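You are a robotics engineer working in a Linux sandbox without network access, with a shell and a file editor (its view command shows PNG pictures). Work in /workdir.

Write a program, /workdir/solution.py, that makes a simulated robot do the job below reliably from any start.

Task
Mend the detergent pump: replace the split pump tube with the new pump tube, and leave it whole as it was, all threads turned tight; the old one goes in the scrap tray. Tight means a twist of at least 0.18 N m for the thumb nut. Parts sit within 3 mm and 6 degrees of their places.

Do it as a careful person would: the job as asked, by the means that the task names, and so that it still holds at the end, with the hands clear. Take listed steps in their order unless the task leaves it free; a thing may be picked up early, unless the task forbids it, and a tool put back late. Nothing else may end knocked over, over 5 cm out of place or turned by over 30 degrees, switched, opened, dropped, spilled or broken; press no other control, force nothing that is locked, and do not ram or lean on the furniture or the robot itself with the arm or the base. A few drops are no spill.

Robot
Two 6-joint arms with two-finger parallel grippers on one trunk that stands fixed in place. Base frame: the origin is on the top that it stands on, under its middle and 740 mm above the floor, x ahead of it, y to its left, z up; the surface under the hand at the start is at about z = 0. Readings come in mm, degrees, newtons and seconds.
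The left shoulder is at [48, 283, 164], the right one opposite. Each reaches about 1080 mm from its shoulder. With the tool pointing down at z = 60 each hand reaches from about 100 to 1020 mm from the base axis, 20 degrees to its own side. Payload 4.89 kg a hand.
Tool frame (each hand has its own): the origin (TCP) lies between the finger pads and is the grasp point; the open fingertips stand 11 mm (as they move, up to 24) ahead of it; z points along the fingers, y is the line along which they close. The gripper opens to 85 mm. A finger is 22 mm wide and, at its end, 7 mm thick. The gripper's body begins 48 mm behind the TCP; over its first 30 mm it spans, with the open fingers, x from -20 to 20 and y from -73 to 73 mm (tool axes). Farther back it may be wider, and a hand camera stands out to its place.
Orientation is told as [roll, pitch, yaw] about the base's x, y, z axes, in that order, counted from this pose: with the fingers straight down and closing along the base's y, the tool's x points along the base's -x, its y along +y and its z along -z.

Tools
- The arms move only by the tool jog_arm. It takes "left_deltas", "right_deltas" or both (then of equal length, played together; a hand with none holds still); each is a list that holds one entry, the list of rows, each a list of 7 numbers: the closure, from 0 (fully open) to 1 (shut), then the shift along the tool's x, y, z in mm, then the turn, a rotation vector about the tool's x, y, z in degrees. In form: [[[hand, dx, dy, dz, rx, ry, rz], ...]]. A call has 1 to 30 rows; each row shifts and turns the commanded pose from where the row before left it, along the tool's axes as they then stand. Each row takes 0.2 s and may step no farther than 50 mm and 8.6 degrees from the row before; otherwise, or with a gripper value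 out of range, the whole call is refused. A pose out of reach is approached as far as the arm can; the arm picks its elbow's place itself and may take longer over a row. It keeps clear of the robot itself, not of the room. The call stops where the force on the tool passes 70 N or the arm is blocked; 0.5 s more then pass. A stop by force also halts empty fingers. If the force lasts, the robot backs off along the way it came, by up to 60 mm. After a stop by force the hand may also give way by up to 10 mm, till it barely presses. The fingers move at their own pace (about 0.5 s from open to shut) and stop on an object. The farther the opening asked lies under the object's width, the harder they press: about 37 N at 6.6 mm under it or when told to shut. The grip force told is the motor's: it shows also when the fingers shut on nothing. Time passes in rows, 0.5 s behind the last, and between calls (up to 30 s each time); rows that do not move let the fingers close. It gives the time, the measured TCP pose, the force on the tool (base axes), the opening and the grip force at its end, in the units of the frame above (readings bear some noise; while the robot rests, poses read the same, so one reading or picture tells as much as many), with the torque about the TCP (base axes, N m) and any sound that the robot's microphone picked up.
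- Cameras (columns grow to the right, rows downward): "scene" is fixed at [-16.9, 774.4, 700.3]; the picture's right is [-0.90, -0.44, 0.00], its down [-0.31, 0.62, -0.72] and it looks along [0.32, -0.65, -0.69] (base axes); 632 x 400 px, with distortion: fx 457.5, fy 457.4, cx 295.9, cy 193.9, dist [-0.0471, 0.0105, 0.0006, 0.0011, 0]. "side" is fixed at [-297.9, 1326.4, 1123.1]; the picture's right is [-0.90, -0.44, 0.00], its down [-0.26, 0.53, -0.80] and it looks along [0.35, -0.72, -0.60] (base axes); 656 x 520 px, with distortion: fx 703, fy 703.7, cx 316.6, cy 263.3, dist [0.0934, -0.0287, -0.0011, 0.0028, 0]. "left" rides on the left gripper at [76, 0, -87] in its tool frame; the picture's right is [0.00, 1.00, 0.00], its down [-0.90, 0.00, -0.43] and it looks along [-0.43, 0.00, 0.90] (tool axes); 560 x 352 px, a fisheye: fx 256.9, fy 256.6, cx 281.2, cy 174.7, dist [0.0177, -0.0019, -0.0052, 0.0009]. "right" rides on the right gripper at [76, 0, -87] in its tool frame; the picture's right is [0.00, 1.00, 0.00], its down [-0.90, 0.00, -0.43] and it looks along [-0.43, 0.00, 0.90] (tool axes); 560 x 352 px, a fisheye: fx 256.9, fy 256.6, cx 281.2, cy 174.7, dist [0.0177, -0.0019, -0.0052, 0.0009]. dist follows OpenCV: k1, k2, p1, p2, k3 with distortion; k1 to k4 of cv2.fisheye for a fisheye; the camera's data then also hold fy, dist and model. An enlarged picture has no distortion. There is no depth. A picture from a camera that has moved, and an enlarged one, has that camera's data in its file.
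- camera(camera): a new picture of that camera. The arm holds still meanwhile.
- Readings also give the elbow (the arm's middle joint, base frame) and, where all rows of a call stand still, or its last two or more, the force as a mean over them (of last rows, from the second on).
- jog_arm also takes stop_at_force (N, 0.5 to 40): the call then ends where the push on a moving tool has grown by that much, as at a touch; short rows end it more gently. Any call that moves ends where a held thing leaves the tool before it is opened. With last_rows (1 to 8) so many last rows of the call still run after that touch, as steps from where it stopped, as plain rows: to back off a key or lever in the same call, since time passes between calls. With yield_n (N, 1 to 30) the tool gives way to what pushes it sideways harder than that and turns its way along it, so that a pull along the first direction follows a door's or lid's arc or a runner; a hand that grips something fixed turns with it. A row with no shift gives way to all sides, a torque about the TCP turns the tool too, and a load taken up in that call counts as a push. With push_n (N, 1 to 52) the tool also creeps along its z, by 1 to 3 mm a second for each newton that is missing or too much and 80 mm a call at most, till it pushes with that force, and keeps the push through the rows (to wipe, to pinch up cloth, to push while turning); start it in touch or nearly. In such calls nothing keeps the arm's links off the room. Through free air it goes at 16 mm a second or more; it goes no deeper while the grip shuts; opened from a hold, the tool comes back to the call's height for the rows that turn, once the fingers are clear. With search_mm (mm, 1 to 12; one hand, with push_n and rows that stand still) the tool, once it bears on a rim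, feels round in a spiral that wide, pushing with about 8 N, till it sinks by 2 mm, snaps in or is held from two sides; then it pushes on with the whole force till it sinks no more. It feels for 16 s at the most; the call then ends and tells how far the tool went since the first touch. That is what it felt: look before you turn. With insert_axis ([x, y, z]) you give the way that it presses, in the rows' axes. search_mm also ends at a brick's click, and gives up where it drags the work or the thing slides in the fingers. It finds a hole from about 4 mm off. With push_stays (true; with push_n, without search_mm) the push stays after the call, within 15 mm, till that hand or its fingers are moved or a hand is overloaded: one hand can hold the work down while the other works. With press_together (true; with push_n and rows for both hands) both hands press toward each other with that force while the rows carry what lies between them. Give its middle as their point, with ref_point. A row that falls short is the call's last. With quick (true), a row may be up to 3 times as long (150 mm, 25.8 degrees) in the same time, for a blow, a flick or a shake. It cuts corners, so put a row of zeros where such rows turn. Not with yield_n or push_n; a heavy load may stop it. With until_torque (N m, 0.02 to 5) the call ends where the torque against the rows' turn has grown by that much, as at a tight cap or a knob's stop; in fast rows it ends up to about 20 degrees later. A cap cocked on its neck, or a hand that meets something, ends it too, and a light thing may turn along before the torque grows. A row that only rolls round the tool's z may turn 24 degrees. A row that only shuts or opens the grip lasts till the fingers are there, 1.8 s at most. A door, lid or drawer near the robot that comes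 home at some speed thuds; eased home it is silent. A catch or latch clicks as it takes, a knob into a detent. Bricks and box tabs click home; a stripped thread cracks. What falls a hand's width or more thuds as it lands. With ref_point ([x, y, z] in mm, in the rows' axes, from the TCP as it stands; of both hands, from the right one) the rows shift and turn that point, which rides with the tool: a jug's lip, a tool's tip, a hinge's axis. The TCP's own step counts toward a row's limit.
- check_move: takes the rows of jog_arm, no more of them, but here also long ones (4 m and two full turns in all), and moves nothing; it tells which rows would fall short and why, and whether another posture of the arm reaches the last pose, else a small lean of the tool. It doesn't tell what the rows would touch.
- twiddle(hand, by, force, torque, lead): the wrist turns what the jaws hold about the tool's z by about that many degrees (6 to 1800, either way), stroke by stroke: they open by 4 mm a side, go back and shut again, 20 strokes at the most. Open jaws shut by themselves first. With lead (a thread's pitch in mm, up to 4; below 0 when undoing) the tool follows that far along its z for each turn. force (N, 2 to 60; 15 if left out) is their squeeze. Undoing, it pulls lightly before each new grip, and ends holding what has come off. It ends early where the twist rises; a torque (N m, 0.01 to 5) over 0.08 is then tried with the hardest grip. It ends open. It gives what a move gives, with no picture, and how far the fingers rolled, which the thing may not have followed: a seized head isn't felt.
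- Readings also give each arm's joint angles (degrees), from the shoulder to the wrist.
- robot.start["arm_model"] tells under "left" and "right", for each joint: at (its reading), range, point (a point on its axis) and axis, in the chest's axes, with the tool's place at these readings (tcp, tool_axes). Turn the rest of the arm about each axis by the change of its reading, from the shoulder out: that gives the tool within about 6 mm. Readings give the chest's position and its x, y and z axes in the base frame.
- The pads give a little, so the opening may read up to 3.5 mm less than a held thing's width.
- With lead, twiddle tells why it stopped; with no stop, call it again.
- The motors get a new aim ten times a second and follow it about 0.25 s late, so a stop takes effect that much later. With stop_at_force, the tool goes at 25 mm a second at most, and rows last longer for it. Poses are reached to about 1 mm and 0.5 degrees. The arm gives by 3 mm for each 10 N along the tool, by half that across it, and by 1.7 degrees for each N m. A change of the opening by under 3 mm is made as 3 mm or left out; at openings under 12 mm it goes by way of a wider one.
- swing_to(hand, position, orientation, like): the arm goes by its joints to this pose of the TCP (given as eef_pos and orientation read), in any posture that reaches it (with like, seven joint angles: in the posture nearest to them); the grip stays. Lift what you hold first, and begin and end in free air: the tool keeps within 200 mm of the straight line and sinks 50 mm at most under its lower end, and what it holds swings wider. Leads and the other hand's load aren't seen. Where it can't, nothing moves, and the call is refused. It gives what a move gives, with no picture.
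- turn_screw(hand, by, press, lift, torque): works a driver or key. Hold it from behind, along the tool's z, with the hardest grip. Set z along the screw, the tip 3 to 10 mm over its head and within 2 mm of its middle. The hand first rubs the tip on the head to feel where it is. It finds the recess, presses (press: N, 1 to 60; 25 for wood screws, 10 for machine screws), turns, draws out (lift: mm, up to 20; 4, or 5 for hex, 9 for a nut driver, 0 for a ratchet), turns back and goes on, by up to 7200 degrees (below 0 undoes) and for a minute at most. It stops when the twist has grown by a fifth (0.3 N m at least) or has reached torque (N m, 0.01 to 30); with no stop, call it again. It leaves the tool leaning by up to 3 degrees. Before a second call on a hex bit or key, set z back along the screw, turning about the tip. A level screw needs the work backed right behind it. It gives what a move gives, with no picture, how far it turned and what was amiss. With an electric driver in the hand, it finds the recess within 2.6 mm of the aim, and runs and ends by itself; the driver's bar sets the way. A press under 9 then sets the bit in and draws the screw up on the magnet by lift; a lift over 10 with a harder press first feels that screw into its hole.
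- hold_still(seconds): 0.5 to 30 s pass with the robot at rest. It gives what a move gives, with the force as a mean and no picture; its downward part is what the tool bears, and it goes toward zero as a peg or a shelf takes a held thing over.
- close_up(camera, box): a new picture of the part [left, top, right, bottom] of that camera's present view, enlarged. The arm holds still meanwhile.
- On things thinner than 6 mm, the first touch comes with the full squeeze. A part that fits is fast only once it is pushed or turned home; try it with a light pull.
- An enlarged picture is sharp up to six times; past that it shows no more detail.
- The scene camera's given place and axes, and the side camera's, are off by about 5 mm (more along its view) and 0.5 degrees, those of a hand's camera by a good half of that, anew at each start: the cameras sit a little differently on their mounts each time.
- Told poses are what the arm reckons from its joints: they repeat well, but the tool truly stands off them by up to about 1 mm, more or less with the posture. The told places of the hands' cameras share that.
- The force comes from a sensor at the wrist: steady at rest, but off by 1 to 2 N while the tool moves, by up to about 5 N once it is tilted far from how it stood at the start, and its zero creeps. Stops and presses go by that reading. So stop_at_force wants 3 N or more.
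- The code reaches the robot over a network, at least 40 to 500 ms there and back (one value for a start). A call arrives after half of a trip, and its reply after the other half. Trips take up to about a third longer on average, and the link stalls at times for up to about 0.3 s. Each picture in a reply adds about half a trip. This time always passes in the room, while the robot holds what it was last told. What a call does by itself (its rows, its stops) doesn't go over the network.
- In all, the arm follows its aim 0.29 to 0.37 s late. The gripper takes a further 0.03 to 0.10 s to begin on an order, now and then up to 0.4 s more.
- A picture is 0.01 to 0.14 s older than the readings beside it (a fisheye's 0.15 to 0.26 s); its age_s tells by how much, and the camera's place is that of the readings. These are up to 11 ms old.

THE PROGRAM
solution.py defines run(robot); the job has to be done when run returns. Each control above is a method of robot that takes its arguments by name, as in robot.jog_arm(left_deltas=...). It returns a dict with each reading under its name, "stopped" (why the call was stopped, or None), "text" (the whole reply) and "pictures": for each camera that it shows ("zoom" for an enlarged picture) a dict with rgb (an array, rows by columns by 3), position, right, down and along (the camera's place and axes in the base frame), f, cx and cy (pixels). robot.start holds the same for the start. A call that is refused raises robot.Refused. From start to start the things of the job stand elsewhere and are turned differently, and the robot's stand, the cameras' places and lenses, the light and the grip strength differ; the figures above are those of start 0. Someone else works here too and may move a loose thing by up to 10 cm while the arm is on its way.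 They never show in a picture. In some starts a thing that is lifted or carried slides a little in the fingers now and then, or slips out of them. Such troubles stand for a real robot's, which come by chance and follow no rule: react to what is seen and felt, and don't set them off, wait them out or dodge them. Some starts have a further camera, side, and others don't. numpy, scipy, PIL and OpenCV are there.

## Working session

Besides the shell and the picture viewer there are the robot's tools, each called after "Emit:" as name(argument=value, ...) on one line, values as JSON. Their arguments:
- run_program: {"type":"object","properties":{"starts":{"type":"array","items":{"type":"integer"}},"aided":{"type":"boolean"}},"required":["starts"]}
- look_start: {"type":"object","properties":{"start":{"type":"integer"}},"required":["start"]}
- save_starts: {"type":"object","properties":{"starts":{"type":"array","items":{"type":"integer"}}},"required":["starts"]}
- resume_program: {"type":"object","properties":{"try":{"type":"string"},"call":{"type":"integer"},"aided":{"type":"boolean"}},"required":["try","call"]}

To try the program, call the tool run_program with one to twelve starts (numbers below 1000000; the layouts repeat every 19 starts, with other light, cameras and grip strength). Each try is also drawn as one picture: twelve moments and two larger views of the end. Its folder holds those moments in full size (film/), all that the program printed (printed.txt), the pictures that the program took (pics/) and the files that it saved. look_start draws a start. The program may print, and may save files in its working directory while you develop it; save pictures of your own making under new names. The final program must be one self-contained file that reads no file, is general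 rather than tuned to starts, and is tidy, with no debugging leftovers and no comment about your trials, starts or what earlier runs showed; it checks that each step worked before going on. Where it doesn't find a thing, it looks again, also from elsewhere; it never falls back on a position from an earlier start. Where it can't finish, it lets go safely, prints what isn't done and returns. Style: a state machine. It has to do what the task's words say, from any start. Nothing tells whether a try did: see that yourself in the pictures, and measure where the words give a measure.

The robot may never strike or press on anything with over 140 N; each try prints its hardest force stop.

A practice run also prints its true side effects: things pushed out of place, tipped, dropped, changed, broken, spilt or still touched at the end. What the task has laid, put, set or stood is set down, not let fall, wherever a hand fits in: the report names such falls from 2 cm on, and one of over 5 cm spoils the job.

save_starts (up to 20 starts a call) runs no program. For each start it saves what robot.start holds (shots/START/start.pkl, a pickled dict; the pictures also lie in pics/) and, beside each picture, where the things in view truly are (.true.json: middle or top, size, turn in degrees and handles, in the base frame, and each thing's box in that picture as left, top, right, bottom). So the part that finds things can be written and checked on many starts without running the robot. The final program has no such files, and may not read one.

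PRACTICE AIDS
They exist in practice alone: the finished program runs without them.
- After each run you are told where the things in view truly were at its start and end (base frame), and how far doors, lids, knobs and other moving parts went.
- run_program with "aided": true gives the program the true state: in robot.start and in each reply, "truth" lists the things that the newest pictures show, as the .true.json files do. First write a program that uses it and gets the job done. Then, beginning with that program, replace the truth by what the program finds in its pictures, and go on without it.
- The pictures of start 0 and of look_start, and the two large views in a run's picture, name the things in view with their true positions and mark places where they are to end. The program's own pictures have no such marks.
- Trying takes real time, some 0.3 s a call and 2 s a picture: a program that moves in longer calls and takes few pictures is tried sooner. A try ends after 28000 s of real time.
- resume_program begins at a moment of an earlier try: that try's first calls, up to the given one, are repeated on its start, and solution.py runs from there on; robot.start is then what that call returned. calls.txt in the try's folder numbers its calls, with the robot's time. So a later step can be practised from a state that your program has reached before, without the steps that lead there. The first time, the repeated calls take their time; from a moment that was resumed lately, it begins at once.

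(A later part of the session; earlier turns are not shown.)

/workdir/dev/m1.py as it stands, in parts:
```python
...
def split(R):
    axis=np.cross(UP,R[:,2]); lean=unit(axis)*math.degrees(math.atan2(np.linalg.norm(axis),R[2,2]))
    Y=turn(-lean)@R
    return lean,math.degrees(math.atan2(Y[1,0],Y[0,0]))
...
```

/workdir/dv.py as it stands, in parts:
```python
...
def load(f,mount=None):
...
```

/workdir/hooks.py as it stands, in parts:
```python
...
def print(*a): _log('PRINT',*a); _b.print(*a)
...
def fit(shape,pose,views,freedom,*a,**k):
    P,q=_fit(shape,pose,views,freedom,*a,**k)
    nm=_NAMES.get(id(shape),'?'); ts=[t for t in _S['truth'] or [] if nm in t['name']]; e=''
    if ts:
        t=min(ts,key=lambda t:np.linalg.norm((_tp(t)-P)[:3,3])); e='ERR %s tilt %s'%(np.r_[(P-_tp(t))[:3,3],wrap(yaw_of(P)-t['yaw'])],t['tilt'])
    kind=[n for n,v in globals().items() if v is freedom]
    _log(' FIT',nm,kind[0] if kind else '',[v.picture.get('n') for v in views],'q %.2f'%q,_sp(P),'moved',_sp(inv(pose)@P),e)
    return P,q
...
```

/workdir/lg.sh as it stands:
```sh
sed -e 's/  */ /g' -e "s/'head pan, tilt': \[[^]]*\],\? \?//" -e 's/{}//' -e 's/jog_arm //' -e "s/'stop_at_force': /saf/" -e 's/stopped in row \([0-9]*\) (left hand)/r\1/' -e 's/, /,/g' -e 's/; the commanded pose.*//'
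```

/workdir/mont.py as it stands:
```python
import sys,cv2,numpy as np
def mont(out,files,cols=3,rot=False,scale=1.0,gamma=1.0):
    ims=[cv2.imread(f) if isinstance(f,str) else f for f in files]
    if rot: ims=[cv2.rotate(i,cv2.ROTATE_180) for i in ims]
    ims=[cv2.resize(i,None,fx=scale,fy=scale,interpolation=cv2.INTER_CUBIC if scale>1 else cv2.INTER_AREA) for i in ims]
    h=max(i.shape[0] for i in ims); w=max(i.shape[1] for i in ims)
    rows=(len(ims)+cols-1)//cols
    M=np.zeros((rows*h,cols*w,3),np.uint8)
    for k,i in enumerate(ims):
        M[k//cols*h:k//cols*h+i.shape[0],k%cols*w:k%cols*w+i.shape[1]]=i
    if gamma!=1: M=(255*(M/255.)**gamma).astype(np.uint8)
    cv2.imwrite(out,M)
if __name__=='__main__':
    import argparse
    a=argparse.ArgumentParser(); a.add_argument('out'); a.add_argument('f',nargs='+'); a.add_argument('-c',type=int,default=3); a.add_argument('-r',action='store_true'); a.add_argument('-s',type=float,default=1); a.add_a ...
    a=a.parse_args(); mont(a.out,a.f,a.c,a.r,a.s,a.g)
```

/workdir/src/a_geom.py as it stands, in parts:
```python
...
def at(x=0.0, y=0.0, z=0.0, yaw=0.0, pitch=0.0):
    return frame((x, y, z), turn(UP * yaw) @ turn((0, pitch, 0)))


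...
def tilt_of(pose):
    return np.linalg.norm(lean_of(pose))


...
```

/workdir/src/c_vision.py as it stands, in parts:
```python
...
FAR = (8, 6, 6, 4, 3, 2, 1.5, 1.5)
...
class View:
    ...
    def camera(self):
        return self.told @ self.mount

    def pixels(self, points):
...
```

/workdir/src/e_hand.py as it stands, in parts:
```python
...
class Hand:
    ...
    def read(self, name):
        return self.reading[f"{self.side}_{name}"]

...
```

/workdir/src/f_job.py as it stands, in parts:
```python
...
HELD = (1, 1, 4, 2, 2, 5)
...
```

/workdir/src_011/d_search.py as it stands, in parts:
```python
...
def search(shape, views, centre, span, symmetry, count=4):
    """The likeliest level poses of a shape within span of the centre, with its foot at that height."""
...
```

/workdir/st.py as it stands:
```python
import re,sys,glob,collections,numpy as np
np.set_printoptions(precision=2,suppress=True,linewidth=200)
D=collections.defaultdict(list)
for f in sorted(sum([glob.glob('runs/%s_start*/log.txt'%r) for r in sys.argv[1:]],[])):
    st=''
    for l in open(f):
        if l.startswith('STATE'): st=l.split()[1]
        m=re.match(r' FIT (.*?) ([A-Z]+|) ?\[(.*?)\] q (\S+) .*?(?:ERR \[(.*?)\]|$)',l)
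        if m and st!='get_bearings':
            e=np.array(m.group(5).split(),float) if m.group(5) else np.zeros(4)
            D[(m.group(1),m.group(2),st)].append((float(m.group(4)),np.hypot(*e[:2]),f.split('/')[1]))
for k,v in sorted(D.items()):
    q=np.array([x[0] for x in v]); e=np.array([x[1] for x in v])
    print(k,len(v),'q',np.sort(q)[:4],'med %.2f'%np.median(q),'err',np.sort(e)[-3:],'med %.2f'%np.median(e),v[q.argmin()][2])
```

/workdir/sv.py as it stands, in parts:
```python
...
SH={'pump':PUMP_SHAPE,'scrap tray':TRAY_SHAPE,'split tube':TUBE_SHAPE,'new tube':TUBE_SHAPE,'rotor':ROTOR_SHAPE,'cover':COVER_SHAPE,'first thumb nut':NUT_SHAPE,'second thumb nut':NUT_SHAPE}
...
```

```bash
cd /workdir && sed -n 225,320p runs/016_start56/log.txt | sh lg.sh | cut -c1-230
```

```text
STATE set_aside new tube real 1043
 #174 left hand would fall short: row 5,6 (row 5: the arm would meet the other arm; short by 18.0 mm and 2.0 degrees; no clear posture reaches the last pos
 #175 left hand would fall short: row 5,6 (row 5: the arm would meet the other arm; short by 13.0 mm and 1.0 degrees; no clear posture reaches the last pos
 #177 t 666.8 [353.1,463.8,180.8] [-0.8,33.1,-14.8] F [-0.9,0.3,-1.3] M [-0.02,-0.03,-0.04] w 12.1 36.5 J6 -30.4 
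 #178 {saf8} t 672.3 [353.8,463.8,72.1] [-0.8,33.1,-14.8] F [-0.3,0.6,-0.8] M [-0.05,-0.02,0.03] w 12.1 36.9 J6 -30.4 
 #179 {saf4} t 675.8 [354.1,463.5,41.4] [-0.8,33.0,-14.8] F [0.3,0.3,0.5] M [-0.02,-0.05,0.0] w 12.1 36.6 J6 -30.4 STOP r14: the force on the tool changed by as much as was asked
 #180 t 677.1 [354.0,463.5,41.4] [-0.8,33.1,-14.8] F [-0.2,0.4,-0.5] M [-0.01,0.0,0.01] w 26.0 0.1 J6 -30.3 
 #181 t 679.2 [354.1,463.6,155.5] [-0.8,33.0,-14.8] F [0.1,0.4,-1.1] M [0.01,0.09,-0.01] w 26.0 0.0 J6 -30.3 
STATE find new tube real 1066
 #182 t 683.5 [370.3,517.8,154.8] [-0.1,-0.1,41.8] F [-0.4,0.2,-0.9] M [-0.04,-0.08,-0.01] w 85.1 0.0 J6 -0.1 
 #184 close_up {'camera': 'left','box': [193,45,341,193]}
 FIT tube STANDING [184] q 0.94 [359.7 519.3 -0. -15. -0. 0. ] moved [-0.5 -0.5 -0. 0.1 -0. 0. ] ERR [-1.3 -0.4 1.5 -0. ] tilt 1
STATE take new tube real 1072
 #186 t 687.9 [345.2,465.3,154.8] [-0.1,0.0,-15.1] F [-0.1,1.0,-0.9] M [-0.14,-0.02,-0.01] w 27.9 0.0 J6 -51.8 
 #187 {saf8} t 692.0 [345.2,464.7,84.8] [-0.1,0.0,-15.1] F [-0.3,0.5,-0.1] M [-0.07,-0.06,-0.01] w 27.9 0.1 J6 -51.7 
 #189 close_up {'camera': 'left','box': [254,96,422,265]}
 FIT tube STANDING [189] q 0.87 [359.8 519.6 -0. -15. -0. 0. ] moved [-0. 0.3 -0. -0. -0. 0. ] ERR [-1.3 -0.1 1.5 -0. ] tilt 1
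 #190 t 694.0 [345.1,464.7,84.8] [-0.1,0.0,-15.1] F [-0.5,0.5,-0.4] M [-0.08,-0.1,-0.01] w 27.9 0.0 J6 -51.7 
 #191 t 695.6 [344.9,466.3,85.0] [-0.1,0.0,-15.1] F [-0.4,0.5,-0.8] M [-0.09,-0.07,-0.01] w 27.9 0.1 J6 -52.0 
 #192 t 697.2 [345.7,465.7,84.9] [-0.1,0.0,-15.1] F [-0.7,0.6,-0.2] M [-0.12,-0.11,-0.01] w 27.9 0.1 J6 -51.8 
 #193 t 698.7 [345.7,465.7,84.9] [-0.1,0.0,-15.1] F [-0.6,0.6,-0.3] M [-0.1,-0.09,-0.01] w 27.9 0.0 J6 -51.8 
 #194 t 700.2 [345.3,464.8,84.8] [-0.1,0.0,-15.1] F [-0.6,0.8,-0.2] M [-0.14,-0.09,0.0] w 27.9 0.1 J6 -51.7 
 #195 t 701.7 [345.3,464.9,84.8] [-0.1,0.0,-15.1] F [-0.5,0.5,-0.2] M [-0.09,-0.09,0.0] w 27.9 0.1 J6 -51.7 
 #196 {saf6} t 705.0 [344.6,465.6,43.8] [-0.1,0.0,-15.1] F [-0.5,0.3,-0.6] M [-0.06,-0.09,0.01] w 27.9 0.0 J6 -51.9 
 #197 t 706.3 [344.6,465.6,43.9] [0.0,0.0,-15.1] F [-0.4,0.6,-0.2] M [-0.09,-0.09,0.0] w 12.1 36.0 J6 -51.9 
STATE lift new tube real 1093
 #198 {saf9} t 709.4 [344.3,465.3,82.0] [-0.1,0.0,-15.1] F [-0.4,0.5,-1.8] M [-0.12,-0.07,-0.02] w 12.1 37.3 J6 -51.9 
STATE carry new tube real 1097
 #199 t 711.3 [344.9,465.7,179.6] [-0.1,0.0,-15.1] F [-0.4,0.7,-1.1] M [-0.12,-0.07,-0.02] w 12.1 36.6 J6 -51.9 
 #201 close_up {'camera': 'left','box': [240,102,457,319]}
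 FIT tube HELD [201] q 0.97 [360.6 519.3 133.9 -15.1 0.2 0. ] moved [ 0.6 -0.1 -1.7 -0.1 0.3 0.1] ERR [-0.5 0.6 -0.6 -0.1] tilt 1
STATE insert new tube real 1103
 #202 t 716.2 [315.9,-18.4,198.9] [0.0,-0.2,-44.6] F [-0.4,0.8,-1.2] M [-0.13,-0.06,-0.02] w 12.1 37.1 J6 -0.1 
 #204 close_up {'camera': 'left','box': [156,0,393,236]}
 FIT pump body STANDING [204] q 0.94 [ 310.2 -1.8 -0. -103.8 -0. 0. ] moved [-0.6 -0.1 -0. 0.1 -0. -0. ] ERR [-0.5 0.6 -0.5 -0.8] tilt 0
 #206 close_up {'camera': 'left','box': [240,103,454,317]}
 FIT tube HELD [206] q 0.95 [356. 20.5 146.6 -44.8 0.9 0. ] moved [-0.1 -0.1 -6.7 -0.2 0.3 0.7] ERR [-0.6 0.9 -0.9 0.2] tilt 1
 #207 t 720.5 [256.8,13.0,181.0] [-0.9,-0.7,-103.3] F [0.0,0.5,-1.1] M [-0.06,0.0,-0.02] w 12.1 36.9 J6 -57.0 
 #208 {saf8} t 722.8 [257.0,13.1,155.4] [-0.9,-0.7,-103.3] F [0.0,0.8,-0.3] M [-0.13,-0.01,0.0] w 12.1 36.7 J6 -57.0 
 #209 {saf5} t 726.4 [256.9,13.2,122.2] [-1.0,-0.7,-103.3] F [-0.3,0.7,-0.2] M [-0.12,-0.06,-0.01] w 0.0 29.6 J6 -57.0 STOP r16: the held thing left the tool
PRINT Trouble in insert (new tube): it slipped out of the fingers
STATE recover new tube real 1126
 #210 t 727.7 [257.1,13.0,122.0] [-0.9,-0.7,-103.3] F [-0.3,0.6,-0.3] M [-0.1,-0.06,-0.01] w 7.9 0.1 J6 -57.0 
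 #211 {saf12} t 730.6 [256.9,13.2,156.6] [-0.9,-0.7,-103.3] F [-0.5,1.0,-1.1] M [-0.16,-0.07,-0.02] w 7.9 0.0 J6 -57.0 
 #212 t 732.1 [256.9,13.2,156.7] [-0.9,-0.7,-103.3] F [-0.5,0.9,-1.1] M [-0.15,-0.08,-0.03] w 7.9 0.1 J6 -57.0 
STATE find new tube real 1131
 #213 t 735.8 [315.4,-17.3,198.8] [0.0,0.0,-44.6] F [-0.4,0.8,-0.7] M [-0.13,-0.06,-0.03] w 85.1 0.1 J6 -0.3 
 #215 close_up {'camera': 'left','box': [156,0,393,236]}
 FIT pump body STANDING [215] q 0.81 [ 310.3 -1.9 -0. -103.8 -0. -0. ] moved [ 0.1 0.2 -0. -0. 0. -0. ] ERR [-0.3 0.5 -0.5 -0.8] tilt 0
 #216 t 738.9 [299.1,-15.6,154.5] [0.0,0.1,-79.2] F [0.1,0.9,-0.4] M [-0.13,0.0,0.0] w 85.1 0.0 J6 -33.6 
 #218 close_up {'camera': 'left','box': [199,48,346,195]}
 #219 t 742.8 [312.8,-0.2,154.9] [-0.1,0.1,-9.4] F [-0.6,0.7,-0.7] M [-0.13,-0.11,-0.01] w 85.1 0.1 J6 33.6 
 #221 close_up {'camera': 'left','box': [215,63,349,197]}
 FIT tube ANYHOW [218,221] q 0.00 [ 309.9 -1.1 0. -103.5 0. 0. ] moved [ 0. 0. 0. -0. 0. 0.] ERR [ -0.9 0.6 -56.5 0.5] tilt 1
 #222 t 746.1 [325.3,92.7,320.8] [-0.2,22.0,-0.2] F [0.0,0.2,-1.1] M [-0.01,0.03,-0.03] w 85.1 0.1 J6 24.6 
 #223 camera {'camera': 'left'}
 #224 t 748.5 [325.0,12.2,319.1] [0.2,22.0,0.3] F [-0.2,1.1,-0.9] M [-0.13,0.0,0.04] w 85.1 0.0 J6 32.9 
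 #225 camera {'camera': 'left'}
 #226 t 751.0 [325.2,-60.0,320.3] [0.2,22.0,0.3] F [-0.2,0.7,-0.9] M [-0.07,0.01,0.01] w 85.1 0.0 J6 38.7 
 #227 camera {'camera': 'left'}
 FIT tube ANYHOW [223,225,227] q 0.00 [275.2 9.9 0. 66. 0. 0. ] moved [ 0. -0. 0. -0. 0. 0.] ERR [-35.6 11.6 -56.5 170. ] tilt 1
 FIT tube ANYHOW [223,225,227] q 0.00 [ 315.2 -5.1 0. -102. 0. 0. ] moved [-0. 0. 0. -0. 0. 0.] ERR [ 4.4 -3.4 -56.5 2. ] tilt 1
 FIT tube ANYHOW [223,225,227] q 0.22 [ 204.6 -160.6 -1.5 82.6 1.8 7.8] moved [-3.4 2.8 -1.5 -1.4 8. -1. ] ERR [-165.8 40.8 -4. 178.6] tilt 1
 FIT tube ANYHOW [223,225,227] q 0.29 [ 390.9 -155.7 1.3 84.6 -5. -16.7] moved [ 1.9 -0.5 1.3 0.6 -17.2 3.2] ERR [ 20.5 45.7 -1.2 -179.4] tilt 1
 FIT tube ANYHOW [223,225,227] q 0.82 [ 308.5 -2.7 56.5 -103.9 0.8 2. ] moved [ 0.5 -1.7 0.5 -1.9 -2.1 0.4] ERR [-2.3 -1. 0. 0.1] tilt 1
 FIT tube ANYHOW [223,225,227] q 0.21 [ 205.2 -152.8 53.2 83.3 0.3 9.4] moved [-0.8 4.9 -2.8 -0.7 9.4 0.7] ERR [-165.1 48.7 50.7 179.3] tilt 1
 FIT tube ANYHOW [223,225,227] q 0.45 [265.7 7.5 56.8 76.9 -0.8 0.5] moved [ 2.6 0.1 0.8 -1.1 0.3 0.9] ERR [ -45.1 9.2 0.3 -179.1] tilt 1
 FIT tube ANYHOW [223,225,227] q 0.46 [ 294.4 0.9 57.9 -103.1 -0.5 0.8] moved [-0.7 -1. 1.9 -1.1 -0.7 -0.6] ERR [-16.4 2.5 1.4 0.9] tilt 1
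 FIT tube ANYHOW [223,225,227] q 0.76 [ 308.8 -2.5 60.8 -103.8 1.6 -2.3] moved [ 0.8 -3.8 -14.2 -1.8 1.9 2. ] ERR [-2. -0.8 4.3 0.2] tilt 1
 FIT tube ANYHOW [223,225,227] q 0.41 [ 297.2 0.8 67.3 -103.6 0.5 -4.2] moved [-0.8 -0.6 -7.7 -1.6 4. 1.3] ERR [-13.6 2.5 10.8 0.4] tilt 1
 FIT tube ANYHOW [223,225,227] q 0.34 [281.7 5. 69. 68.2 -4.7 -2.2] moved [-1.1 -4.5 -6. -3.8 -3.5 3.8] ERR [-29.1 6.7 12.5 172.2] tilt 1
 FIT tube ANYHOW [223,225,227] q 0.31 [263.5 6.1 67.7 83.6 -0.9 0.7] moved [ 8.3 -4.2 -7.3 -12.4 0.8 0.8] ERR [ -47.3 7.8 11.2 -172.4] tilt 1
 FIT tube ANYHOW [223,225,227] q 0.34 [ 300.1 2.8 91.3 -105.7 3.1 -1.6] moved [-0.4 -0.1 -2.7 -3.7 0.9 3.3] ERR [-10.7 4.5 34.8 -1.7] tilt 1
 FIT tube ANYHOW [223,225,227] q 0.60 [ 307.6 -2.1 77.4 -103.7 -4.5 -18.6] moved [ 1.2 -7.5 -16.6 -1.7 19.1 -0.5] ERR [-3.2 -0.5 20.9 0.3] tilt 1
 FIT tube ANYHOW [223,225,227] q 0.11 [ 207.2 -145.7 91. 83.7 0.4 -2.5] moved [-1.2 5.4 -3. -0.3 -2.4 -0.6] ERR [-103.6 -144. 34.5 -172.3] tilt 1
 FIT tube ANYHOW [223,225,227] q 0.25 [ 325.7 -160.3 93.1 -95.4 -1.9 -0.8] moved [ 2.8 0.5 -0.9 -5.4 0.8 -1.9] ERR [-44.7 41.1 90.6 0.6] tilt 1
 #228 t 756.8 [298.9,-17.4,181.3] [0.0,-0.1,-79.8] F [-0.6,0.4,-0.8] M [-0.08,-0.1,0.0] w 85.1 0.0 J6 -34.1 
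 #230 close_up {'camera': 'left','box': [187,46,354,213]}
 #231 t 760.7 [313.4,-3.0,180.1] [-0.1,0.0,-9.7] F [-0.4,0.6,-1.0] M [-0.11,-0.09,-0.01] w 85.1 0.1 J6 33.6 
 #233 close_up {'camera': 'left','box': [206,60,360,214]}
 FIT tube ANYHOW [230,233] q 0.78 [ 309.7 -1.5 57. -104.3 0.6 0.9] moved [-1.5 0.9 0.5 -0.4 1.1 0. ] ERR [-1.1 0.1 0.5 -0.3] tilt 1
STATE take new tube real 1177
 #235 t 766.3 [255.9,11.7,154.9] [-0.9,0.3,-104.1] F [-0.2,0.6,-0.5] M [-0.09,-0.05,-0.02] w 28.4 0.1 J6 -57.1 
 #236 {saf8} t 768.0 [256.0,11.7,141.9] [-0.9,0.3,-104.1] F [-0.6,0.6,-0.3] M [-0.1,-0.1,-0.01] w 28.4 0.1 J6 -57.1 
 #238 close_up {'camera': 'left','box': [254,97,423,266]}
 FIT tube STANDING [238] q 0.69 [ 309.6 -1.9 57. -104.7 0.6 0.9] moved [ 0.4 0. -0. -0.4 0. 0. ] ERR [-1.2 -0.2 0.5 -0.7] tilt 1
 #239 {saf6} t 771.7 [256.3,11.9,101.8] [-0.9,0.3,-104.1] F [-0.4,0.8,-0.5] M [-0.12,-0.07,-0.02] w 28.4 0.0 J6 -57.2 
 #240 t 773.0 [256.4,11.9,101.9] [-0.9,0.3,-104.1] F [0.1,0.8,-0.4] M [-0.15,-0.09,-0.01] w 12.1 36.4 J6 -57.2 
STATE lift new tube real 1192
 #241 {saf9} t 776.1 [255.7,12.0,139.4] [-0.9,0.3,-104.1] F [-0.4,0.6,-1.4] M [-0.1,-0.06,-0.03] w 12.1 37.0 J6 -57.1 
STATE carry new tube real 1197
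 #242 t 777.8 [255.7,11.9,180.2] [-0.9,0.3,-104.1] F [-0.4,0.6,-1.4] M [-0.11,-0.07,-0.03] w 12.1 37.0 J6 -57.1 
 #244 close_up {'camera': 'left','box': [240,102,456,318]}
 FIT tube HELD [244] q 0.97 [ 308.9 -2.3 135. -104.3 0.5 -0.2] moved [ 0.4 -0.1 -0.4 0.3 1.1 0.1] ERR [ 0.1 0.4 -0.5 -0.3] tilt 0
STATE insert new tube real 1202
 #245 t 781.5 [315.3,-18.2,198.3] [0.1,0.2,-44.6] F [-0.9,1.1,-0.9] M [-0.18,-0.14,-0.01] w 12.1 36.7 J6 -0.1 
```

```bash
cd /workdir && ls runs | cut -c1-3 | sort | uniq -c | tr '\n' ' '; echo; grep -l INJECT runs/*/log.txt | cut -c6-8 | sort -u; for f in runs/0*/printed.txt; do d=$(dirname $f); if ! grep -q INJECT $d/log.txt 2>/dev/null; then grep -H -i "slipped\|left the tool" $f | cut -c1-140; fi; done; echo; python3 - <<'E'
import re,glob,numpy as np
for f in sorted(glob.glob('/workdir/runs/0*/log.txt')):
    s=open(f).read()
    if 'INJECT' in s: continue
    st=''
    for l in s.splitlines():
        if l.startswith('STATE'): st=l
        m=re.match(r' FIT (.*) HELD .* q (\S+) \[(.*)\] moved \[(.*)\] ERR \[(.*)\] tilt (\d+)',l)
        if m:
            mv=np.array(m[4].split(),float); P=np.array(m[3].split(),float); e=np.array(m[5].split(),float)
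            if abs(mv[:3]).max()>3.2 or int(m[6])>=4 or abs(e[2])>3: print(f[14:26],st[6:34],'q',m[2],'moved',mv,'tilt',m[6],'fit lean',P[4:],'err',e[:3])
E
```

```text
      1 002       1 003       1 004       1 005       1 006      12 007       1 008       6 009       3 010      12 011      12 012       1 013       1 014      11 015      12 016 
012
runs/005_start7/printed.txt:t 497.6 left [274.3, 111.1, 149.7] [-0.2, 0.1, 1.4] F [-0.2, -0.5, -0.2] M [0.03, -0.02, 0.01] w 0.0 25.5 J [34.
runs/016_start47/printed.txt:Trouble in carry (cover): stopped in row 4 (left hand): the held thing left the tool; the commanded pose is now
runs/016_start56/printed.txt:Trouble in insert (new tube): it slipped out of the fingers

009_start1/l insert new tube real 803 q 0.94 moved [-0.4 -0.5 -6.6 -0.5  0.3  1.1] tilt 0 fit lean [0.7 0.8] err [-0.3 -0.5  1.1]
011_start0/l carry new tube real 1010 q 0.95 moved [-0.4 -0.4 -0.5  0.2  0.4 -0. ] tilt 8 fit lean [-8.  -1.9] err [ 0.8 -3.1 -2.3]
011_start11/ carry new tube real 1040 q 0.95 moved [ 0.   0.8 -4.4  0.1  0.3  0.7] tilt 1 fit lean [ 0.3 -0.7] err [1.5 0.2 0.9]
011_start11/ insert rotor real 1101 q 0.83 moved [ -0.1  -0.2  -3.7 -10.4   0.8  -0.2] tilt 1 fit lean [-1.1 -0.5] err [ 1.5 -0.5  0. ]
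011_start14/ carry new tube real 1002 q 0.97 moved [ 0.2  0.5 -4.1 -0.9  0.2  0.5] tilt 1 fit lean [-0.8  0.2] err [-0.7 -0.   0.4]
011_start5/l carry new tube real 1074 q 0.99 moved [-0.5  0.4 -6.1  0.3  0.2 -0.8] tilt 0 fit lean [0.6 0.5] err [-1.1  0.5  0.4]
011_start7/l carry new tube real 1072 q 0.32 moved [-0.7 -0.  -3.6 -0.4  0.4 -0.1] tilt 1 fit lean [ 0.6 -0.1] err [-0.4  1.1 -3.5]
011_start8/l insert new tube real 1100 q 0.95 moved [-0.1 -1.  -6.5 -0.   0.3 -0.3] tilt 0 fit lean [ 0.9 -0.5] err [ 0.4  0.1 -0.3]
016_start45/ carry new tube real 1020 q 0.27 moved [-0.2  0.  -4.9  0.   0.2  0. ] tilt 1 fit lean [ 1.4 -0.3] err [ 0.6  1.6 -5.6]
016_start47/ carry cover real 1355 q 0.62 moved [ 0.5  0.2 -3.4 -3.2  0.5  0.7] tilt 19 fit lean [-0.6 -0.7] err [-0.5 -0.2 -0.8]
016_start47/ insert cover real 1361 q 0.59 moved [ 0.  -0.5 -0.8 -0.2 -0.1 -0.9] tilt 19 fit lean [-0.2 -1.1] err [-0.5 -0.8 -1.1]
016_start47/ carry first thumb nut real 1 q 0.94 moved [ 0.2  0.2  3.4  0.   0.1 -0. ] tilt 0 fit lean [ 0.  -0.1] err [-0.5  0.4  0. ]
016_start49/ carry new tube real 1011 q 0.30 moved [ 0.4  0.1 -3.7  0.2  0.3  0.1] tilt 1 fit lean [0.5 0.8] err [-1.   0.7 -4. ]
016_start52/ insert new tube real 997 q 0.96 moved [-0.   0.  -5.1 -0.3  0.2 -0.1] tilt 0 fit lean [ 0.2 -0.3] err [ 1.2 -0.9 -0.3]
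016_start56/ insert new tube real 1103 q 0.95 moved [-0.1 -0.1 -6.7 -0.2  0.3  0.7] tilt 1 fit lean [0.9 0. ] err [-0.6  0.9 -0.9]
```

```bash
cd /workdir && python3 st.py 016 | head -50
```

```text
('pump body', 'ANYHOW', 'calibrate') 48 q [0.17 0.18 0.2  0.21] med 0.35 err [32.61 32.91 33.19] med 21.91 016_start46
('pump body', 'FIXED', 'calibrate') 72 q [0.71 0.73 0.73 0.73] med 0.82 err [3.31 3.81 4.02] med 0.90 016_start56
('pump body', 'STANDING', 'calibrate') 72 q [0.71 0.75 0.75 0.75] med 0.82 err [3.31 3.81 4.02] med 0.90 016_start40
('pump body', 'STANDING', 'check_seat') 60 q [0.73 0.75 0.75 0.76] med 0.86 err [1.65 1.87 1.94] med 0.80 016_start48
('pump body', 'STANDING', 'find') 64 q [0.75 0.76 0.77 0.77] med 0.87 err [1.71 1.87 1.94] med 0.83 016_start42
('pump body', 'STANDING', 'insert') 62 q [0.73 0.74 0.78 0.8 ] med 0.89 err [1.75 2.02 2.11] med 0.81 016_start48
('pump body', 'STANDING', 'take') 60 q [0.64 0.68 0.7  0.7 ] med 0.88 err [1.84 1.97 2.1 ] med 0.82 016_start56
('pump body', 'STANDING', 'tighten') 24 q [0.76 0.78 0.79 0.81] med 0.88 err [1.4  1.53 2.01] med 0.86 016_start48
('pump cover', 'ANYHOW', 'find') 18 q [0.14 0.19 0.2  0.22] med 0.39 err [273.91 274.67 274.7 ] med 207.06 016_start47
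('pump cover', 'HELD', 'carry') 25 q [0.62 0.75 0.78 0.79] med 0.85 err [1.22 1.43 1.5 ] med 0.78 016_start47
('pump cover', 'HELD', 'insert') 13 q [0.59 0.73 0.74 0.75] med 0.78 err [1.22 1.27 1.4 ] med 1.00 016_start47
('pump cover', 'SEATED', 'check_seat') 12 q [0.84 0.85 0.85 0.87] med 0.90 err [1.12 1.2  1.53] med 0.96 016_start43
('pump cover', 'STANDING', 'find') 14 q [0.12 0.91 0.94 0.94] med 0.96 err [ 1.5   1.53 85.47] med 1.03 016_start47
('pump cover', 'STANDING', 'take') 15 q [0.01 0.86 0.88 0.88] med 0.94 err [ 1.39  1.48 76.7 ] med 1.17 016_start47
('pump rotor', 'HELD', 'carry') 24 q [0.64 0.67 0.68 0.68] med 0.78 err [1.33 1.44 1.62] med 0.65 016_start42
('pump rotor', 'HELD', 'insert') 12 q [0.62 0.68 0.72 0.73] med 0.79 err [0.99 1.   1.87] med 0.77 016_start48
('pump rotor', 'SEATED', 'check_seat') 12 q [0.83 0.87 0.87 0.88] med 0.88 err [1.08 1.49 1.53] med 0.85 016_start46
('pump rotor', 'STANDING', 'find') 12 q [0.83 0.83 0.84 0.86] med 0.90 err [1.03 1.32 1.61] med 0.72 016_start45
('pump rotor', 'STANDING', 'take') 12 q [0.86 0.86 0.86 0.87] med 0.89 err [1.   1.08 1.53] med 0.75 016_start42
('scrap tray', 'STANDING', 'check_tray') 12 q [0.99 1.   1.   1.  ] med 1.00 err [1.39 1.63 2.05] med 0.77 016_start49
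('scrap tray', 'STANDING', 'discard') 12 q [0.96 0.97 0.97 0.97] med 0.98 err [1.39 1.4  1.56] med 0.73 016_start43
('scrap tray', 'STANDING', 'review') 12 q [0.99 1.   1.   1.  ] med 1.00 err [1.3  1.43 1.84] med 0.81 016_start45
('thumb nut', 'HELD', 'carry') 48 q [0.78 0.85 0.85 0.86] med 0.98 err [1.36 1.68 1.78] med 0.71 016_start50
('thumb nut', 'HELD', 'insert') 24 q [0.89 0.95 0.95 0.96] med 1.00 err [1.14 1.66 1.66] med 0.64 016_start48
('thumb nut', 'SEATED', 'check_seat') 24 q [0.74 0.76 0.79 0.86] med 0.94 err [1.6  1.66 1.7 ] med 0.81 016_start42
('thumb nut', 'STANDING', 'find') 24 q [0.95 0.96 0.96 0.96] med 1.00 err [1.25 1.43 1.49] med 0.58 016_start48
('thumb nut', 'STANDING', 'take') 24 q [0.99 0.99 0.99 0.99] med 1.00 err [1.02 1.1  1.17] med 0.64 016_start40
('tube', 'ANYHOW', 'find') 30 q [0.   0.   0.   0.11] med 0.68 err [170.75 172.13 177.39] med 2.33 016_start56
('tube', 'HELD', 'carry') 34 q [0.2  0.27 0.3  0.87] med 0.96 err [1.52 1.6  1.71] med 0.94 016_start46
('tube', 'HELD', 'insert') 13 q [0.9  0.9  0.92 0.92] med 0.94 err [1.22 1.48 1.5 ] med 0.72 016_start42
('tube', 'SEATED', 'check_seat') 12 q [0.55 0.59 0.6  0.6 ] med 0.62 err [0.95 0.98 1.53] med 0.72 016_start50
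('tube', 'STANDING', 'check_tray') 12 q [0.74 0.78 0.8  0.81] med 0.83 err [1.63 1.66 2.12] med 1.02 016_start48
('tube', 'STANDING', 'find') 9 q [0.81 0.87 0.9  0.91] med 0.91 err [1.25 1.36 1.75] med 0.94 016_start43
('tube', 'STANDING', 'review') 12 q [0.76 0.77 0.78 0.79] med 0.82 err [1.63 1.88 2.01] med 1.04 016_start48
('tube', 'STANDING', 'take') 22 q [0.69 0.78 0.79 0.81] med 0.91 err [1.52 1.61 1.7 ] med 1.04 016_start56
```

```bash
cd /workdir && cat dv.py sv.py | head -60; python3 - <<'E'
import pickle,cv2,numpy as np
ims=[]
for n in (351,356,420):
    p=pickle.load(open(f'/workdir/runs/016_start47/p{n}.pkl','rb'))
    im=cv2.imdecode(p['rgb'],1)[...,::-1]; ims.append(cv2.resize(im,(500,500)))
    print([ (t['name'],t['centre'],t['yaw'],t['tilt'],t['size']) for t in p['truth'] if 'cover' in t['name']], p['hand'][:3,3])
cv2.imwrite('/workdir/v/a1.png',np.hstack(ims))
E
```

```text
import pickle,glob,numpy as np,cv2,re,os,time
src=''.join(open(f).read() for f in sorted(glob.glob('/workdir/src/[a-y]_*.py')))
exec(compile(src,'src','exec'))
from mont import mont
np.set_printoptions(precision=2,suppress=True,linewidth=170)
FL=np.diag([-1.,1,-1,1])
def load(f,mount=None):
    p=pickle.load(open(f,'rb'))
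    if p['rgb'].ndim<3: p['rgb']=cv2.imdecode(p['rgb'],1)
    if mount is None: mount=p.get('mount')
    if 'hand' in p: H=p['hand']
    elif 'tool' in p: H=p['tool']@FL
    else:
        C=frame(p['position'],np.column_stack([p[k] for k in ('right','down','along')]))
        H=C@inv(frame((76,0,-87),np.array([[0,1,0],[-.902,0,-.431],[-.431,0,.902]]).T))@FL
    return View(p,H,p.get('w',85),np.eye(4) if mount is None else mount)
def tp(truth,name,k=0):
    t=[x for x in truth if x['name']==name][k]
    dy={'pump body':15,'new pump tube':23.5,'split pump tube':23.5}.get(name,0)
    return at(*t['centre'],t['yaw'])@at(0,dy,-t['size'][2]/2)
def sp(P): return np.r_[P[:3,3],yaw_of(P),lean_of(P)[:2]]
def draw(view,items,s=2,reach=1.5,crop=True,gamma=.75):
    im=cv2.resize(np.ascontiguousarray(view.picture['rgb'][:,:,::-1]),None,fx=s,fy=s,interpolation=cv2.INTER_CUBIC)
    im=(255*(im/255.)**gamma).astype(np.uint8); A=[]
    for i,(shape,pose) in enumerate(items):
        if all(p.colour is None for p in shape): continue
        P,N,C=view.outline(shape,pose,items[:i]+items[i+1:])
        if not len(P): continue
        d,c=view.edges(P,N,C,reach)
        u,v=view.pixels(P); u2,v2=view.pixels(P+N*d[:,None]*3)
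        f=lambda a,b:(int(((a+.5)*s-.5)*16),int(((b+.5)*s-.5)*16))
        for k in range(len(P)):
            col=(0,0,255) if c[k]<.75 else (0,255,0) if abs(d[k])<.5*reach else (0,200,255)
            cv2.circle(im,f(u[k],v[k]),20,col,-1,cv2.LINE_AA,4)
            if c[k]>=.75: cv2.line(im,f(u[k],v[k]),f(u2[k],v2[k]),(255,0,255),1,cv2.LINE_AA,4)
        if i==0: A=np.c_[u,v]*s
    if crop and len(A):
        a=np.maximum(A.min(0)-25,0).astype(int); b=(A.max(0)+25).astype(int); im=im[a[1]:b[1],a[0]:b[0]]
    return im
from dv import *
import sys
SH={'pump':PUMP_SHAPE,'scrap tray':TRAY_SHAPE,'split tube':TUBE_SHAPE,'new tube':TUBE_SHAPE,'rotor':ROTOR_SHAPE,'cover':COVER_SHAPE,'first thumb nut':NUT_SHAPE,'second thumb nut':NUT_SHAPE}
def show(run,n,name,s=1.0,crop=False):
    v=load('runs/%s/p%03d.pkl'%(run,n)); P=v.picture['poses']
    items=[(SH[name],P[name])]+[(SH[k],p) for k,p in P.items() if k!=name and k!='scrap tray']
    return draw(v,items,s=s,crop=crop)
[('pump cover', [103.0, 38.0, 158.0], -160.0, 19, [128.0, 84.0, 22.0])] [102.9  38.2 179.7]
[('pump cover', [282.0, 131.0, 177.0], -78.0, 19, [128.0, 84.0, 22.0])] [281.5 130.7 199.3]
[('pump cover', [156.0, -22.0, 161.0], -104.0, 0, [128.0, 84.0, 22.0])] [154.2 -21.  180.3]
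```

View /workdir/v/a1.png

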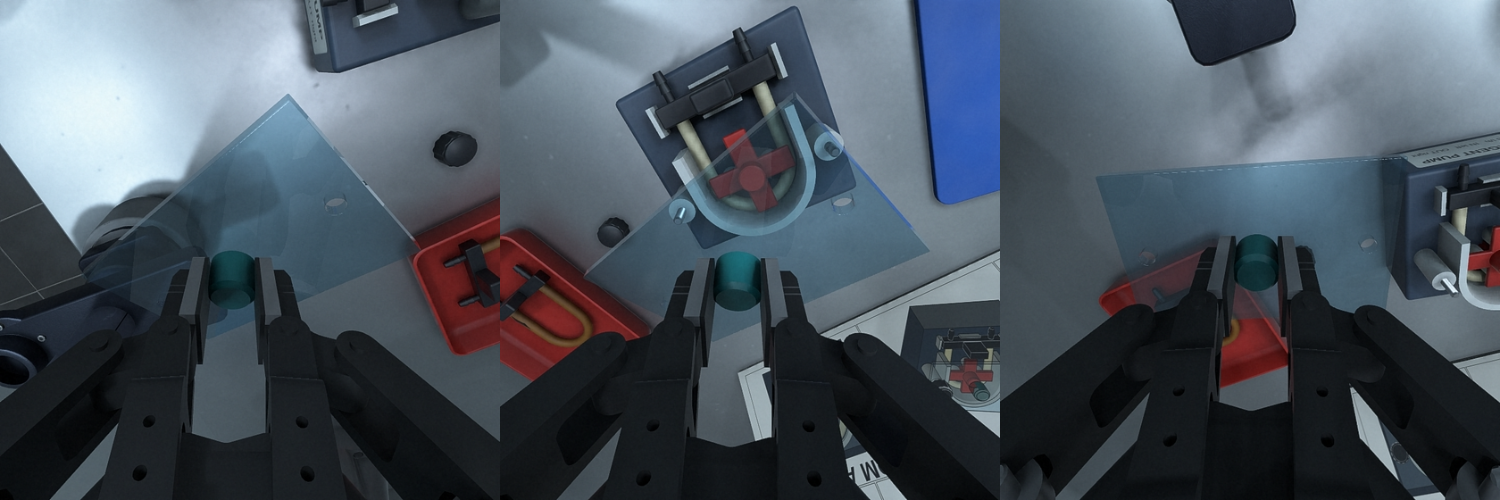

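```bash
cd /workdir && cat > t9.py <<'E'
from dv import *
from sv import SH
from multiprocessing import Pool
NM={'split tube':'split pump tube','new tube':'new pump tube','rotor':'pump rotor','cover':'pump cover'}
def one(a):
    d,n=a
    v=load(f'{d}/p{n:03d}.pkl'); p=v.picture
    if p.get('in_hand') is None or not p.get('part'): return
    sh=SH[p['part']]; out=[]
    for sw in (0,-10,10,-20,20):
        g=p['hand']@at(z=-17,pitch=sw)@at(z=17)@p['in_hand']
        P,q=fit(sh,g,[v],HELD,(),FAR); out.append((q,tilt_of(P)))
    ts=[t for t in p['truth'] if NM.get(p['part'],'thumb nut') in t['name']]
    t=max(ts,key=lambda t:t['centre'][2]) if ts else {'tilt':-1}
    return d,n,p['part'],t['tilt'],np.array(out)
jobs=[]
for f in sorted(glob.glob('runs/01[126]*/log.txt')):
    for l in open(f):
        m=re.match(r' FIT .* HELD \[(\d+)\]',l)
        if m: jobs.append((os.path.dirname(f),int(m[1])))
cv2.setNumThreads(1)
with Pool(4) as P: R=[r for r in P.map(one,jobs) if r]
pickle.dump(R,open('v/t9.pkl','wb'))
print(len(R))
for d,n,part,tt,o in R:
    k=o[:,0].argmax()
    if (o[k,0]-o[0,0]>0.03 and abs(o[k,1]-o[0,1])>2) or abs(tt-o[0,1])>3: print(d,n,part,'true',tt,'q',o[:,0],'tilt',o[:,1].round())
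E
nproc; time OMP_NUM_THREADS=1 python3 t9.py
```

```text
2
502
runs/011_start0 194 rotor true 0 q [0.69 0.75 0.66 0.55 0.56] tilt [ 0. 10.  9. 21. 20.]
runs/011_start5 198 rotor true 0 q [0.74 0.79 0.71 0.71 0.49] tilt [ 1. 10. 10. 21. 20.]
runs/011_start8 199 rotor true 0 q [0.72 0.58 0.76 0.5  0.65] tilt [ 1. 10.  9. 21. 20.]
runs/012_start24 43 first thumb nut true 1 q [0.79 0.85 0.76 0.58 0.52] tilt [ 1. 11.  9. 20. 18.]
runs/012_start24 314 rotor true 0 q [0.73 0.8  0.7  0.66 0.5 ] tilt [ 0. 11. 10. 21. 20.]
runs/012_start26 62 first thumb nut true 1 q [0.75 0.74 0.71 0.82 0.57] tilt [ 2.  9. 11. 18. 20.]
runs/012_start34 447 second thumb nut true 1 q [0.97 0.96 0.97 1.   0.69] tilt [ 1. 10.  9. 20. 18.]
runs/016_start41 49 first thumb nut true 1 q [0.95 1.   0.89 0.96 0.56] tilt [ 1. 10.  9. 20. 18.]
runs/016_start42 45 first thumb nut true 1 q [0.89 0.92 0.84 0.89 0.46] tilt [ 0. 10. 10. 19. 19.]
runs/016_start43 43 first thumb nut true 1 q [0.85 0.88 0.83 0.94 0.64] tilt [ 1. 10. 10. 19. 19.]
runs/016_start47 351 cover true 19 q [0.62 0.62 0.65 0.31 0.66] tilt [ 1. 11. 11. 21. 19.]
runs/016_start47 356 cover true 19 q [0.59 0.55 0.65 0.21 0.83] tilt [ 1. 10. 11. 21. 19.]
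runs/016_start49 43 first thumb nut true 0 q [0.91 0.94 0.83 0.84 0.53] tilt [ 1. 11.  9. 20. 18.]
runs/016_start50 49 first thumb nut true 1 q [0.78 0.84 0.82 0.84 0.5 ] tilt [ 1.  9. 10. 19. 19.]
runs/016_start52 367 second thumb nut true 0 q [0.88 0.91 0.87 0.83 0.67] tilt [ 0. 10.  9. 19. 19.]
runs/016_start56 43 first thumb nut true 1 q [0.86 0.9  0.81 0.77 0.58] tilt [ 0. 10.  9. 19. 18.]
real	0m17.872s
user	0m33.569s
sys	0m1.065s
```

```bash
cd /workdir && python3 - <<'E'
import pickle,glob,cv2,numpy as np
for d in sorted(glob.glob('runs/01[2345]_*')):
    fs=sorted(glob.glob(d+'/p*.pkl')); seen=[]
    for f in fs:
        p=pickle.load(open(f,'rb'))
        for t in p['truth'] or []:
            if t['tilt']>30: seen.append((f[-7:-4],t['name'],t['centre'],t['tilt']))
    if seen: print(d,len(seen),seen[:2],seen[-1],[s[0] for s in seen][:14])
E
grep -c . runs/005_start7/printed.txt; grep -B6 -A3 "left the tool" runs/005_start7/printed.txt | cut -c1-150
```

```text
115
t 485.7 left [274.2, 101.5, 192.9] [-0.1, 0.0, 91.1] F [-0.3, 0.1, -0.6] M [-0.02, -0.01, 0.02] w 41.9 0.1 J [35.7, -14.4, 0.0, 125.5, 111.1, 90.1, 12
t 487.0 left [274.2, 101.5, 193.0] [-0.1, 0.0, 91.0] F [-0.2, -0.1, -0.5] M [0.02, 0.0, 0.01] w 41.9 0.0 J [35.7, -14.5, 0.0, 125.5, 111.1, 90.1, 126.

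t 491.3 left [274.0, 111.5, 169.6] [-0.2, 0.1, 1.3] F [-0.4, -0.1, 0.1] M [0.02, -0.04, 0.04] w 41.9 0.0 J [34.2, -14.4, 0.0, 129.1, 114.8, 89.8, 35.5
t 492.8 left [274.6, 111.1, 119.6] [-0.1, 0.1, 1.4] F [-0.6, -0.5, 0.2] M [0.05, -0.06, 0.03] w 41.6 0.0 J [34.2, -9.8, 0.0, 134.2, 124.3, 89.8, 35.6]
t 494.8 left [274.6, 111.1, 119.8] [-0.1, 0.1, 1.4] F [-0.1, -0.3, 0.5] M [0.06, 0.0, 0.02] w 19.8 31.1 J [34.2, -9.9, 0.0, 134.2, 124.3, 89.8, 35.6] 
t 497.6 left [274.3, 111.1, 149.7] [-0.2, 0.1, 1.4] F [-0.2, -0.5, -0.2] M [0.03, -0.02, 0.01] w 0.0 25.5 J [34.2, -12.8, 0.0, 131.2, 118.5, 89.8, 35.
   T pump body [259.0, 112.0, 53.0] -89.0 0 [0.0, 105.0]
   T new pump tube [230.0, 361.0, 24.0] -119.0 1 [6.0, 42.0]
   T pump rotor [274.0, 112.0, 73.0] -89.0 0 [58.0, 87.0]Traceback (most recent call last):
  File "<stdin>", line 7, in <module>
KeyError: 'tilt'
```

```bash
cd /workdir && python3 - <<'E'
import pickle,glob,cv2,numpy as np
for d in sorted(glob.glob('runs/01[2345]_*')):
    fs=sorted(glob.glob(d+'/p*.pkl')); seen=[]
    for f in fs:
        p=pickle.load(open(f,'rb'))
        for t in p['truth'] or []:
            if t.get('tilt',0)>30: seen.append((f[-7:-4],t['name'],t['centre'],t['tilt']))
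    if seen: print(d,len(seen),seen[:2],seen[-1],[s[0] for s in seen][:14])
E
```

```text
runs/012_start26 87 [('088', 'thumb nut', [285.0, 174.0, 107.0], 90), ('091', 'thumb nut', [285.0, 174.0, 107.0], 90)] ('327', 'thumb nut', [285.0, 174.0, 107.0], 90) ['088', '091', '093', '095', '097', '100', '103', '106', '109', '112', '115', '117', '119', '121']
runs/012_start33 100 [('047', 'thumb nut', [79.0, -94.0, 13.0], 90), ('050', 'thumb nut', [79.0, -94.0, 13.0], 90)] ('324', 'thumb nut', [79.0, -94.0, 13.0], 90) ['047', '050', '052', '054', '056', '059', '062', '065', '068', '071', '074', '076', '078', '080']
```

```bash
cd /workdir && python3 - <<'E'
from dv import *
ims=[]
for d in ('runs/012_start26','runs/012_start33'):
    c=[]
    for f in sorted(glob.glob(d+'/p*.pkl')):
        p=pickle.load(open(f,'rb'))
        ts=[t for t in p['truth'] or [] if t.get('tilt',0)>30]
        if not ts: continue
        v=load(f); C=np.array(ts[0]['centre']); u,w=v.pixels(C[None]); s=v.picture['f']/np.linalg.norm(C-v.camera[:3,3])
        H,W=v.light.shape[:2]
        if 0<u[0]<W and 0<w[0]<H: c.append((s,f,u[0],w[0]))
    c.sort(reverse=True)
    for s,f,u,w in c[:4]:
        v=load(f); r=int(40*s); im=cv2.getRectSubPix(v.picture['rgb'][...,::-1].copy(),(2*r,2*r),(float(u),float(w)))
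        ims.append(cv2.resize((255*(im/255.)**.6).astype(np.uint8),(330,330),interpolation=cv2.INTER_CUBIC)); print(f,s)
cv2.imwrite('v/a2.png',np.vstack([np.hstack(ims[:4]),np.hstack(ims[4:8])]))
E
```

```text
runs/012_start26/p218.pkl 9.584152056696253
runs/012_start26/p221.pkl 9.432107575650218
runs/012_start26/p200.pkl 9.31075899144986
runs/012_start26/p088.pkl 9.28200489091865
runs/012_start33/p243.pkl 5.998347957804025
runs/012_start33/p240.pkl 5.924267211292875
runs/012_start33/p083.pkl 5.917738235356106
runs/012_start33/p115.pkl 5.915752908731922
```

View /workdir/v/a2.png

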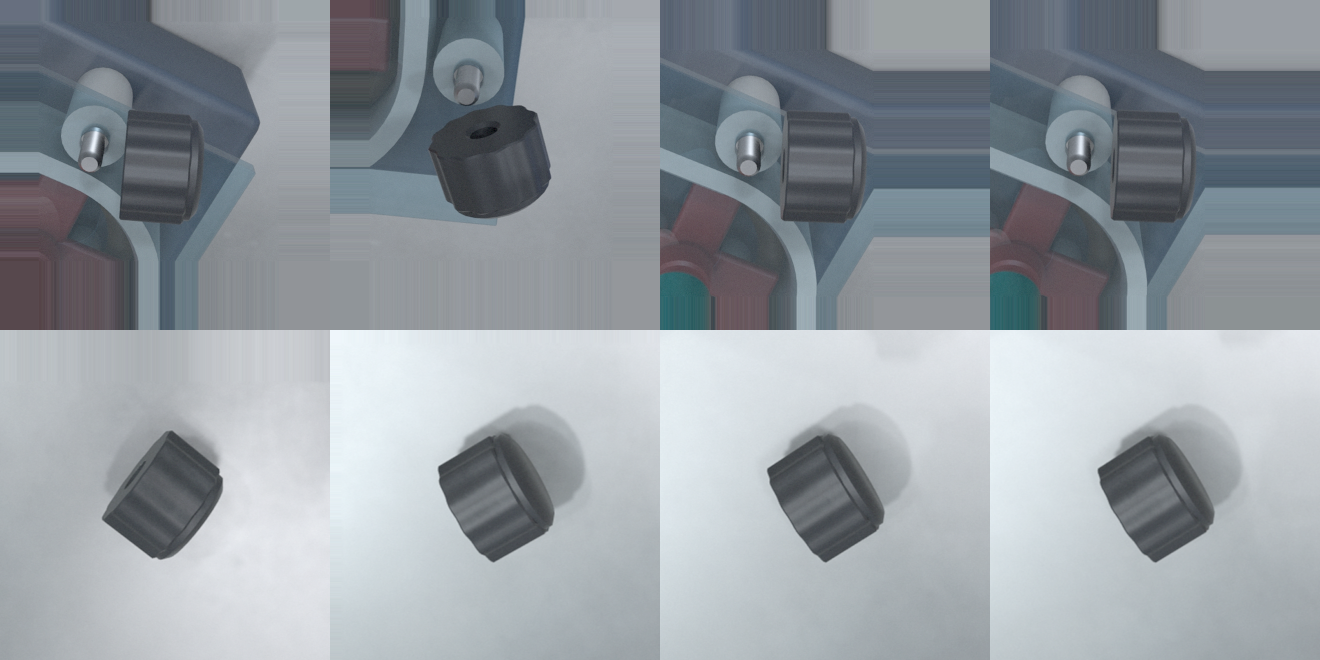

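```bash
cd /workdir && grep -h "has moved" runs/*/printed.txt | sort | uniq -c; python3 - <<'E'
import re,glob,numpy as np,collections
D=collections.defaultdict(list)
seat={'new tube':56,'rotor':58,'cover':89,'first thumb nut':100,'second thumb nut':100}
for f in sorted(glob.glob('/workdir/runs/016*/log.txt')):
    for blk in open(f).read().split('STATE ')[1:]:
        m=re.match(r'insert (.*) real',blk)
        if not m or 'Trouble' in blk: continue
        L=blk.splitlines(); hz=None; off=None; last=None; n=0
        for l in L:
            k=re.search(r' t [\d.]+ \[(.*?)\] .* F \[(.*?)\]',l)
            if k:
                hz=float(k[1].split(',')[2])
                if "'stop_at_force': 9" in l: last=(hz,'STOP' in l,float(k[2].split(',')[2])); n+=1
            k=re.search(r'HELD .* q \S+ \[(.*?)\]',l)
            if k: off=hz-float(k[1].split()[2])
        D[m[1]].append((round(last[0]-off-seat[m[1]],1),int(last[1]),last[2],n))
for k,v in D.items(): print(k,v)
E
```

```text
      1 Trouble in take (cover): the cover has moved
      1 Trouble in take (first thumb nut): the first thumb nut has moved
      1 Trouble in take (new tube): the new tube has moved
new tube [(0.2, 0, 9.2, 1), (1.8, 1, 0.9, 1), (2.2, 1, 1.4, 1), (0.4, 1, 0.7, 1), (1.7, 1, 0.9, 1), (0.6, 1, 1.5, 1), (0.4, 1, 1.4, 1), (0.8, 0, 8.4, 1), (-0.6, 0, 7.2, 1), (0.9, 1, 0.5, 1), (0.8, 1, 1.0, 1), (1.3, 1, 0.2, 1)]
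rotor [(-0.2, 1, 1.8, 1), (-0.5, 1, 0.4, 1), (-1.3, 0, 7.1, 1), (-0.5, 0, 7.7, 1), (-0.7, 0, 8.9, 1), (-0.8, 0, 8.3, 1), (-0.4, 1, 1.7, 1), (-1.2, 0, 8.2, 1), (-0.6, 0, 7.2, 1), (-0.9, 0, 8.1, 1), (-1.3, 0, 4.5, 1), (-0.8, 0, 7.7, 1)]
cover [(-0.0, 1, 2.4, 1), (0.3, 1, 0.5, 1), (0.3, 1, 1.3, 1), (-0.2, 1, 0.1, 1), (-0.6, 0, 9.7, 1), (0.4, 1, 1.8, 1), (-0.1, 1, 2.2, 1), (0.1, 1, 1.1, 1), (-0.2, 0, 7.7, 1), (0.4, 1, -0.3, 1), (-0.2, 0, 8.2, 1), (0.1, 1, 0.5, 1)]
first thumb nut [(0.0, 1, 1.4, 1), (0.3, 1, 0.9, 1), (0.5, 1, 1.4, 1), (0.3, 1, 0.4, 1), (0.4, 1, 0.8, 1), (-0.1, 1, 0.9, 1), (0.1, 1, 2.1, 1), (0.7, 1, 1.6, 1), (0.6, 1, 1.3, 1), (0.4, 1, 0.1, 1), (0.3, 1, 0.3, 1), (0.2, 1, 0.8, 1)]
second thumb nut [(0.2, 1, 1.6, 1), (0.2, 1, 0.4, 1), (0.4, 1, 1.4, 1), (0.2, 1, 0.6, 1), (0.1, 1, 1.1, 1), (-0.2, 1, 0.8, 2), (0.2, 1, 2.1, 1), (0.5, 1, 1.1, 1), (0.1, 1, 0.6, 1), (0.8, 1, 0.3, 1), (0.1, 1, -0.2, 1), (-2.7, 0, 2.4, 1)]
```

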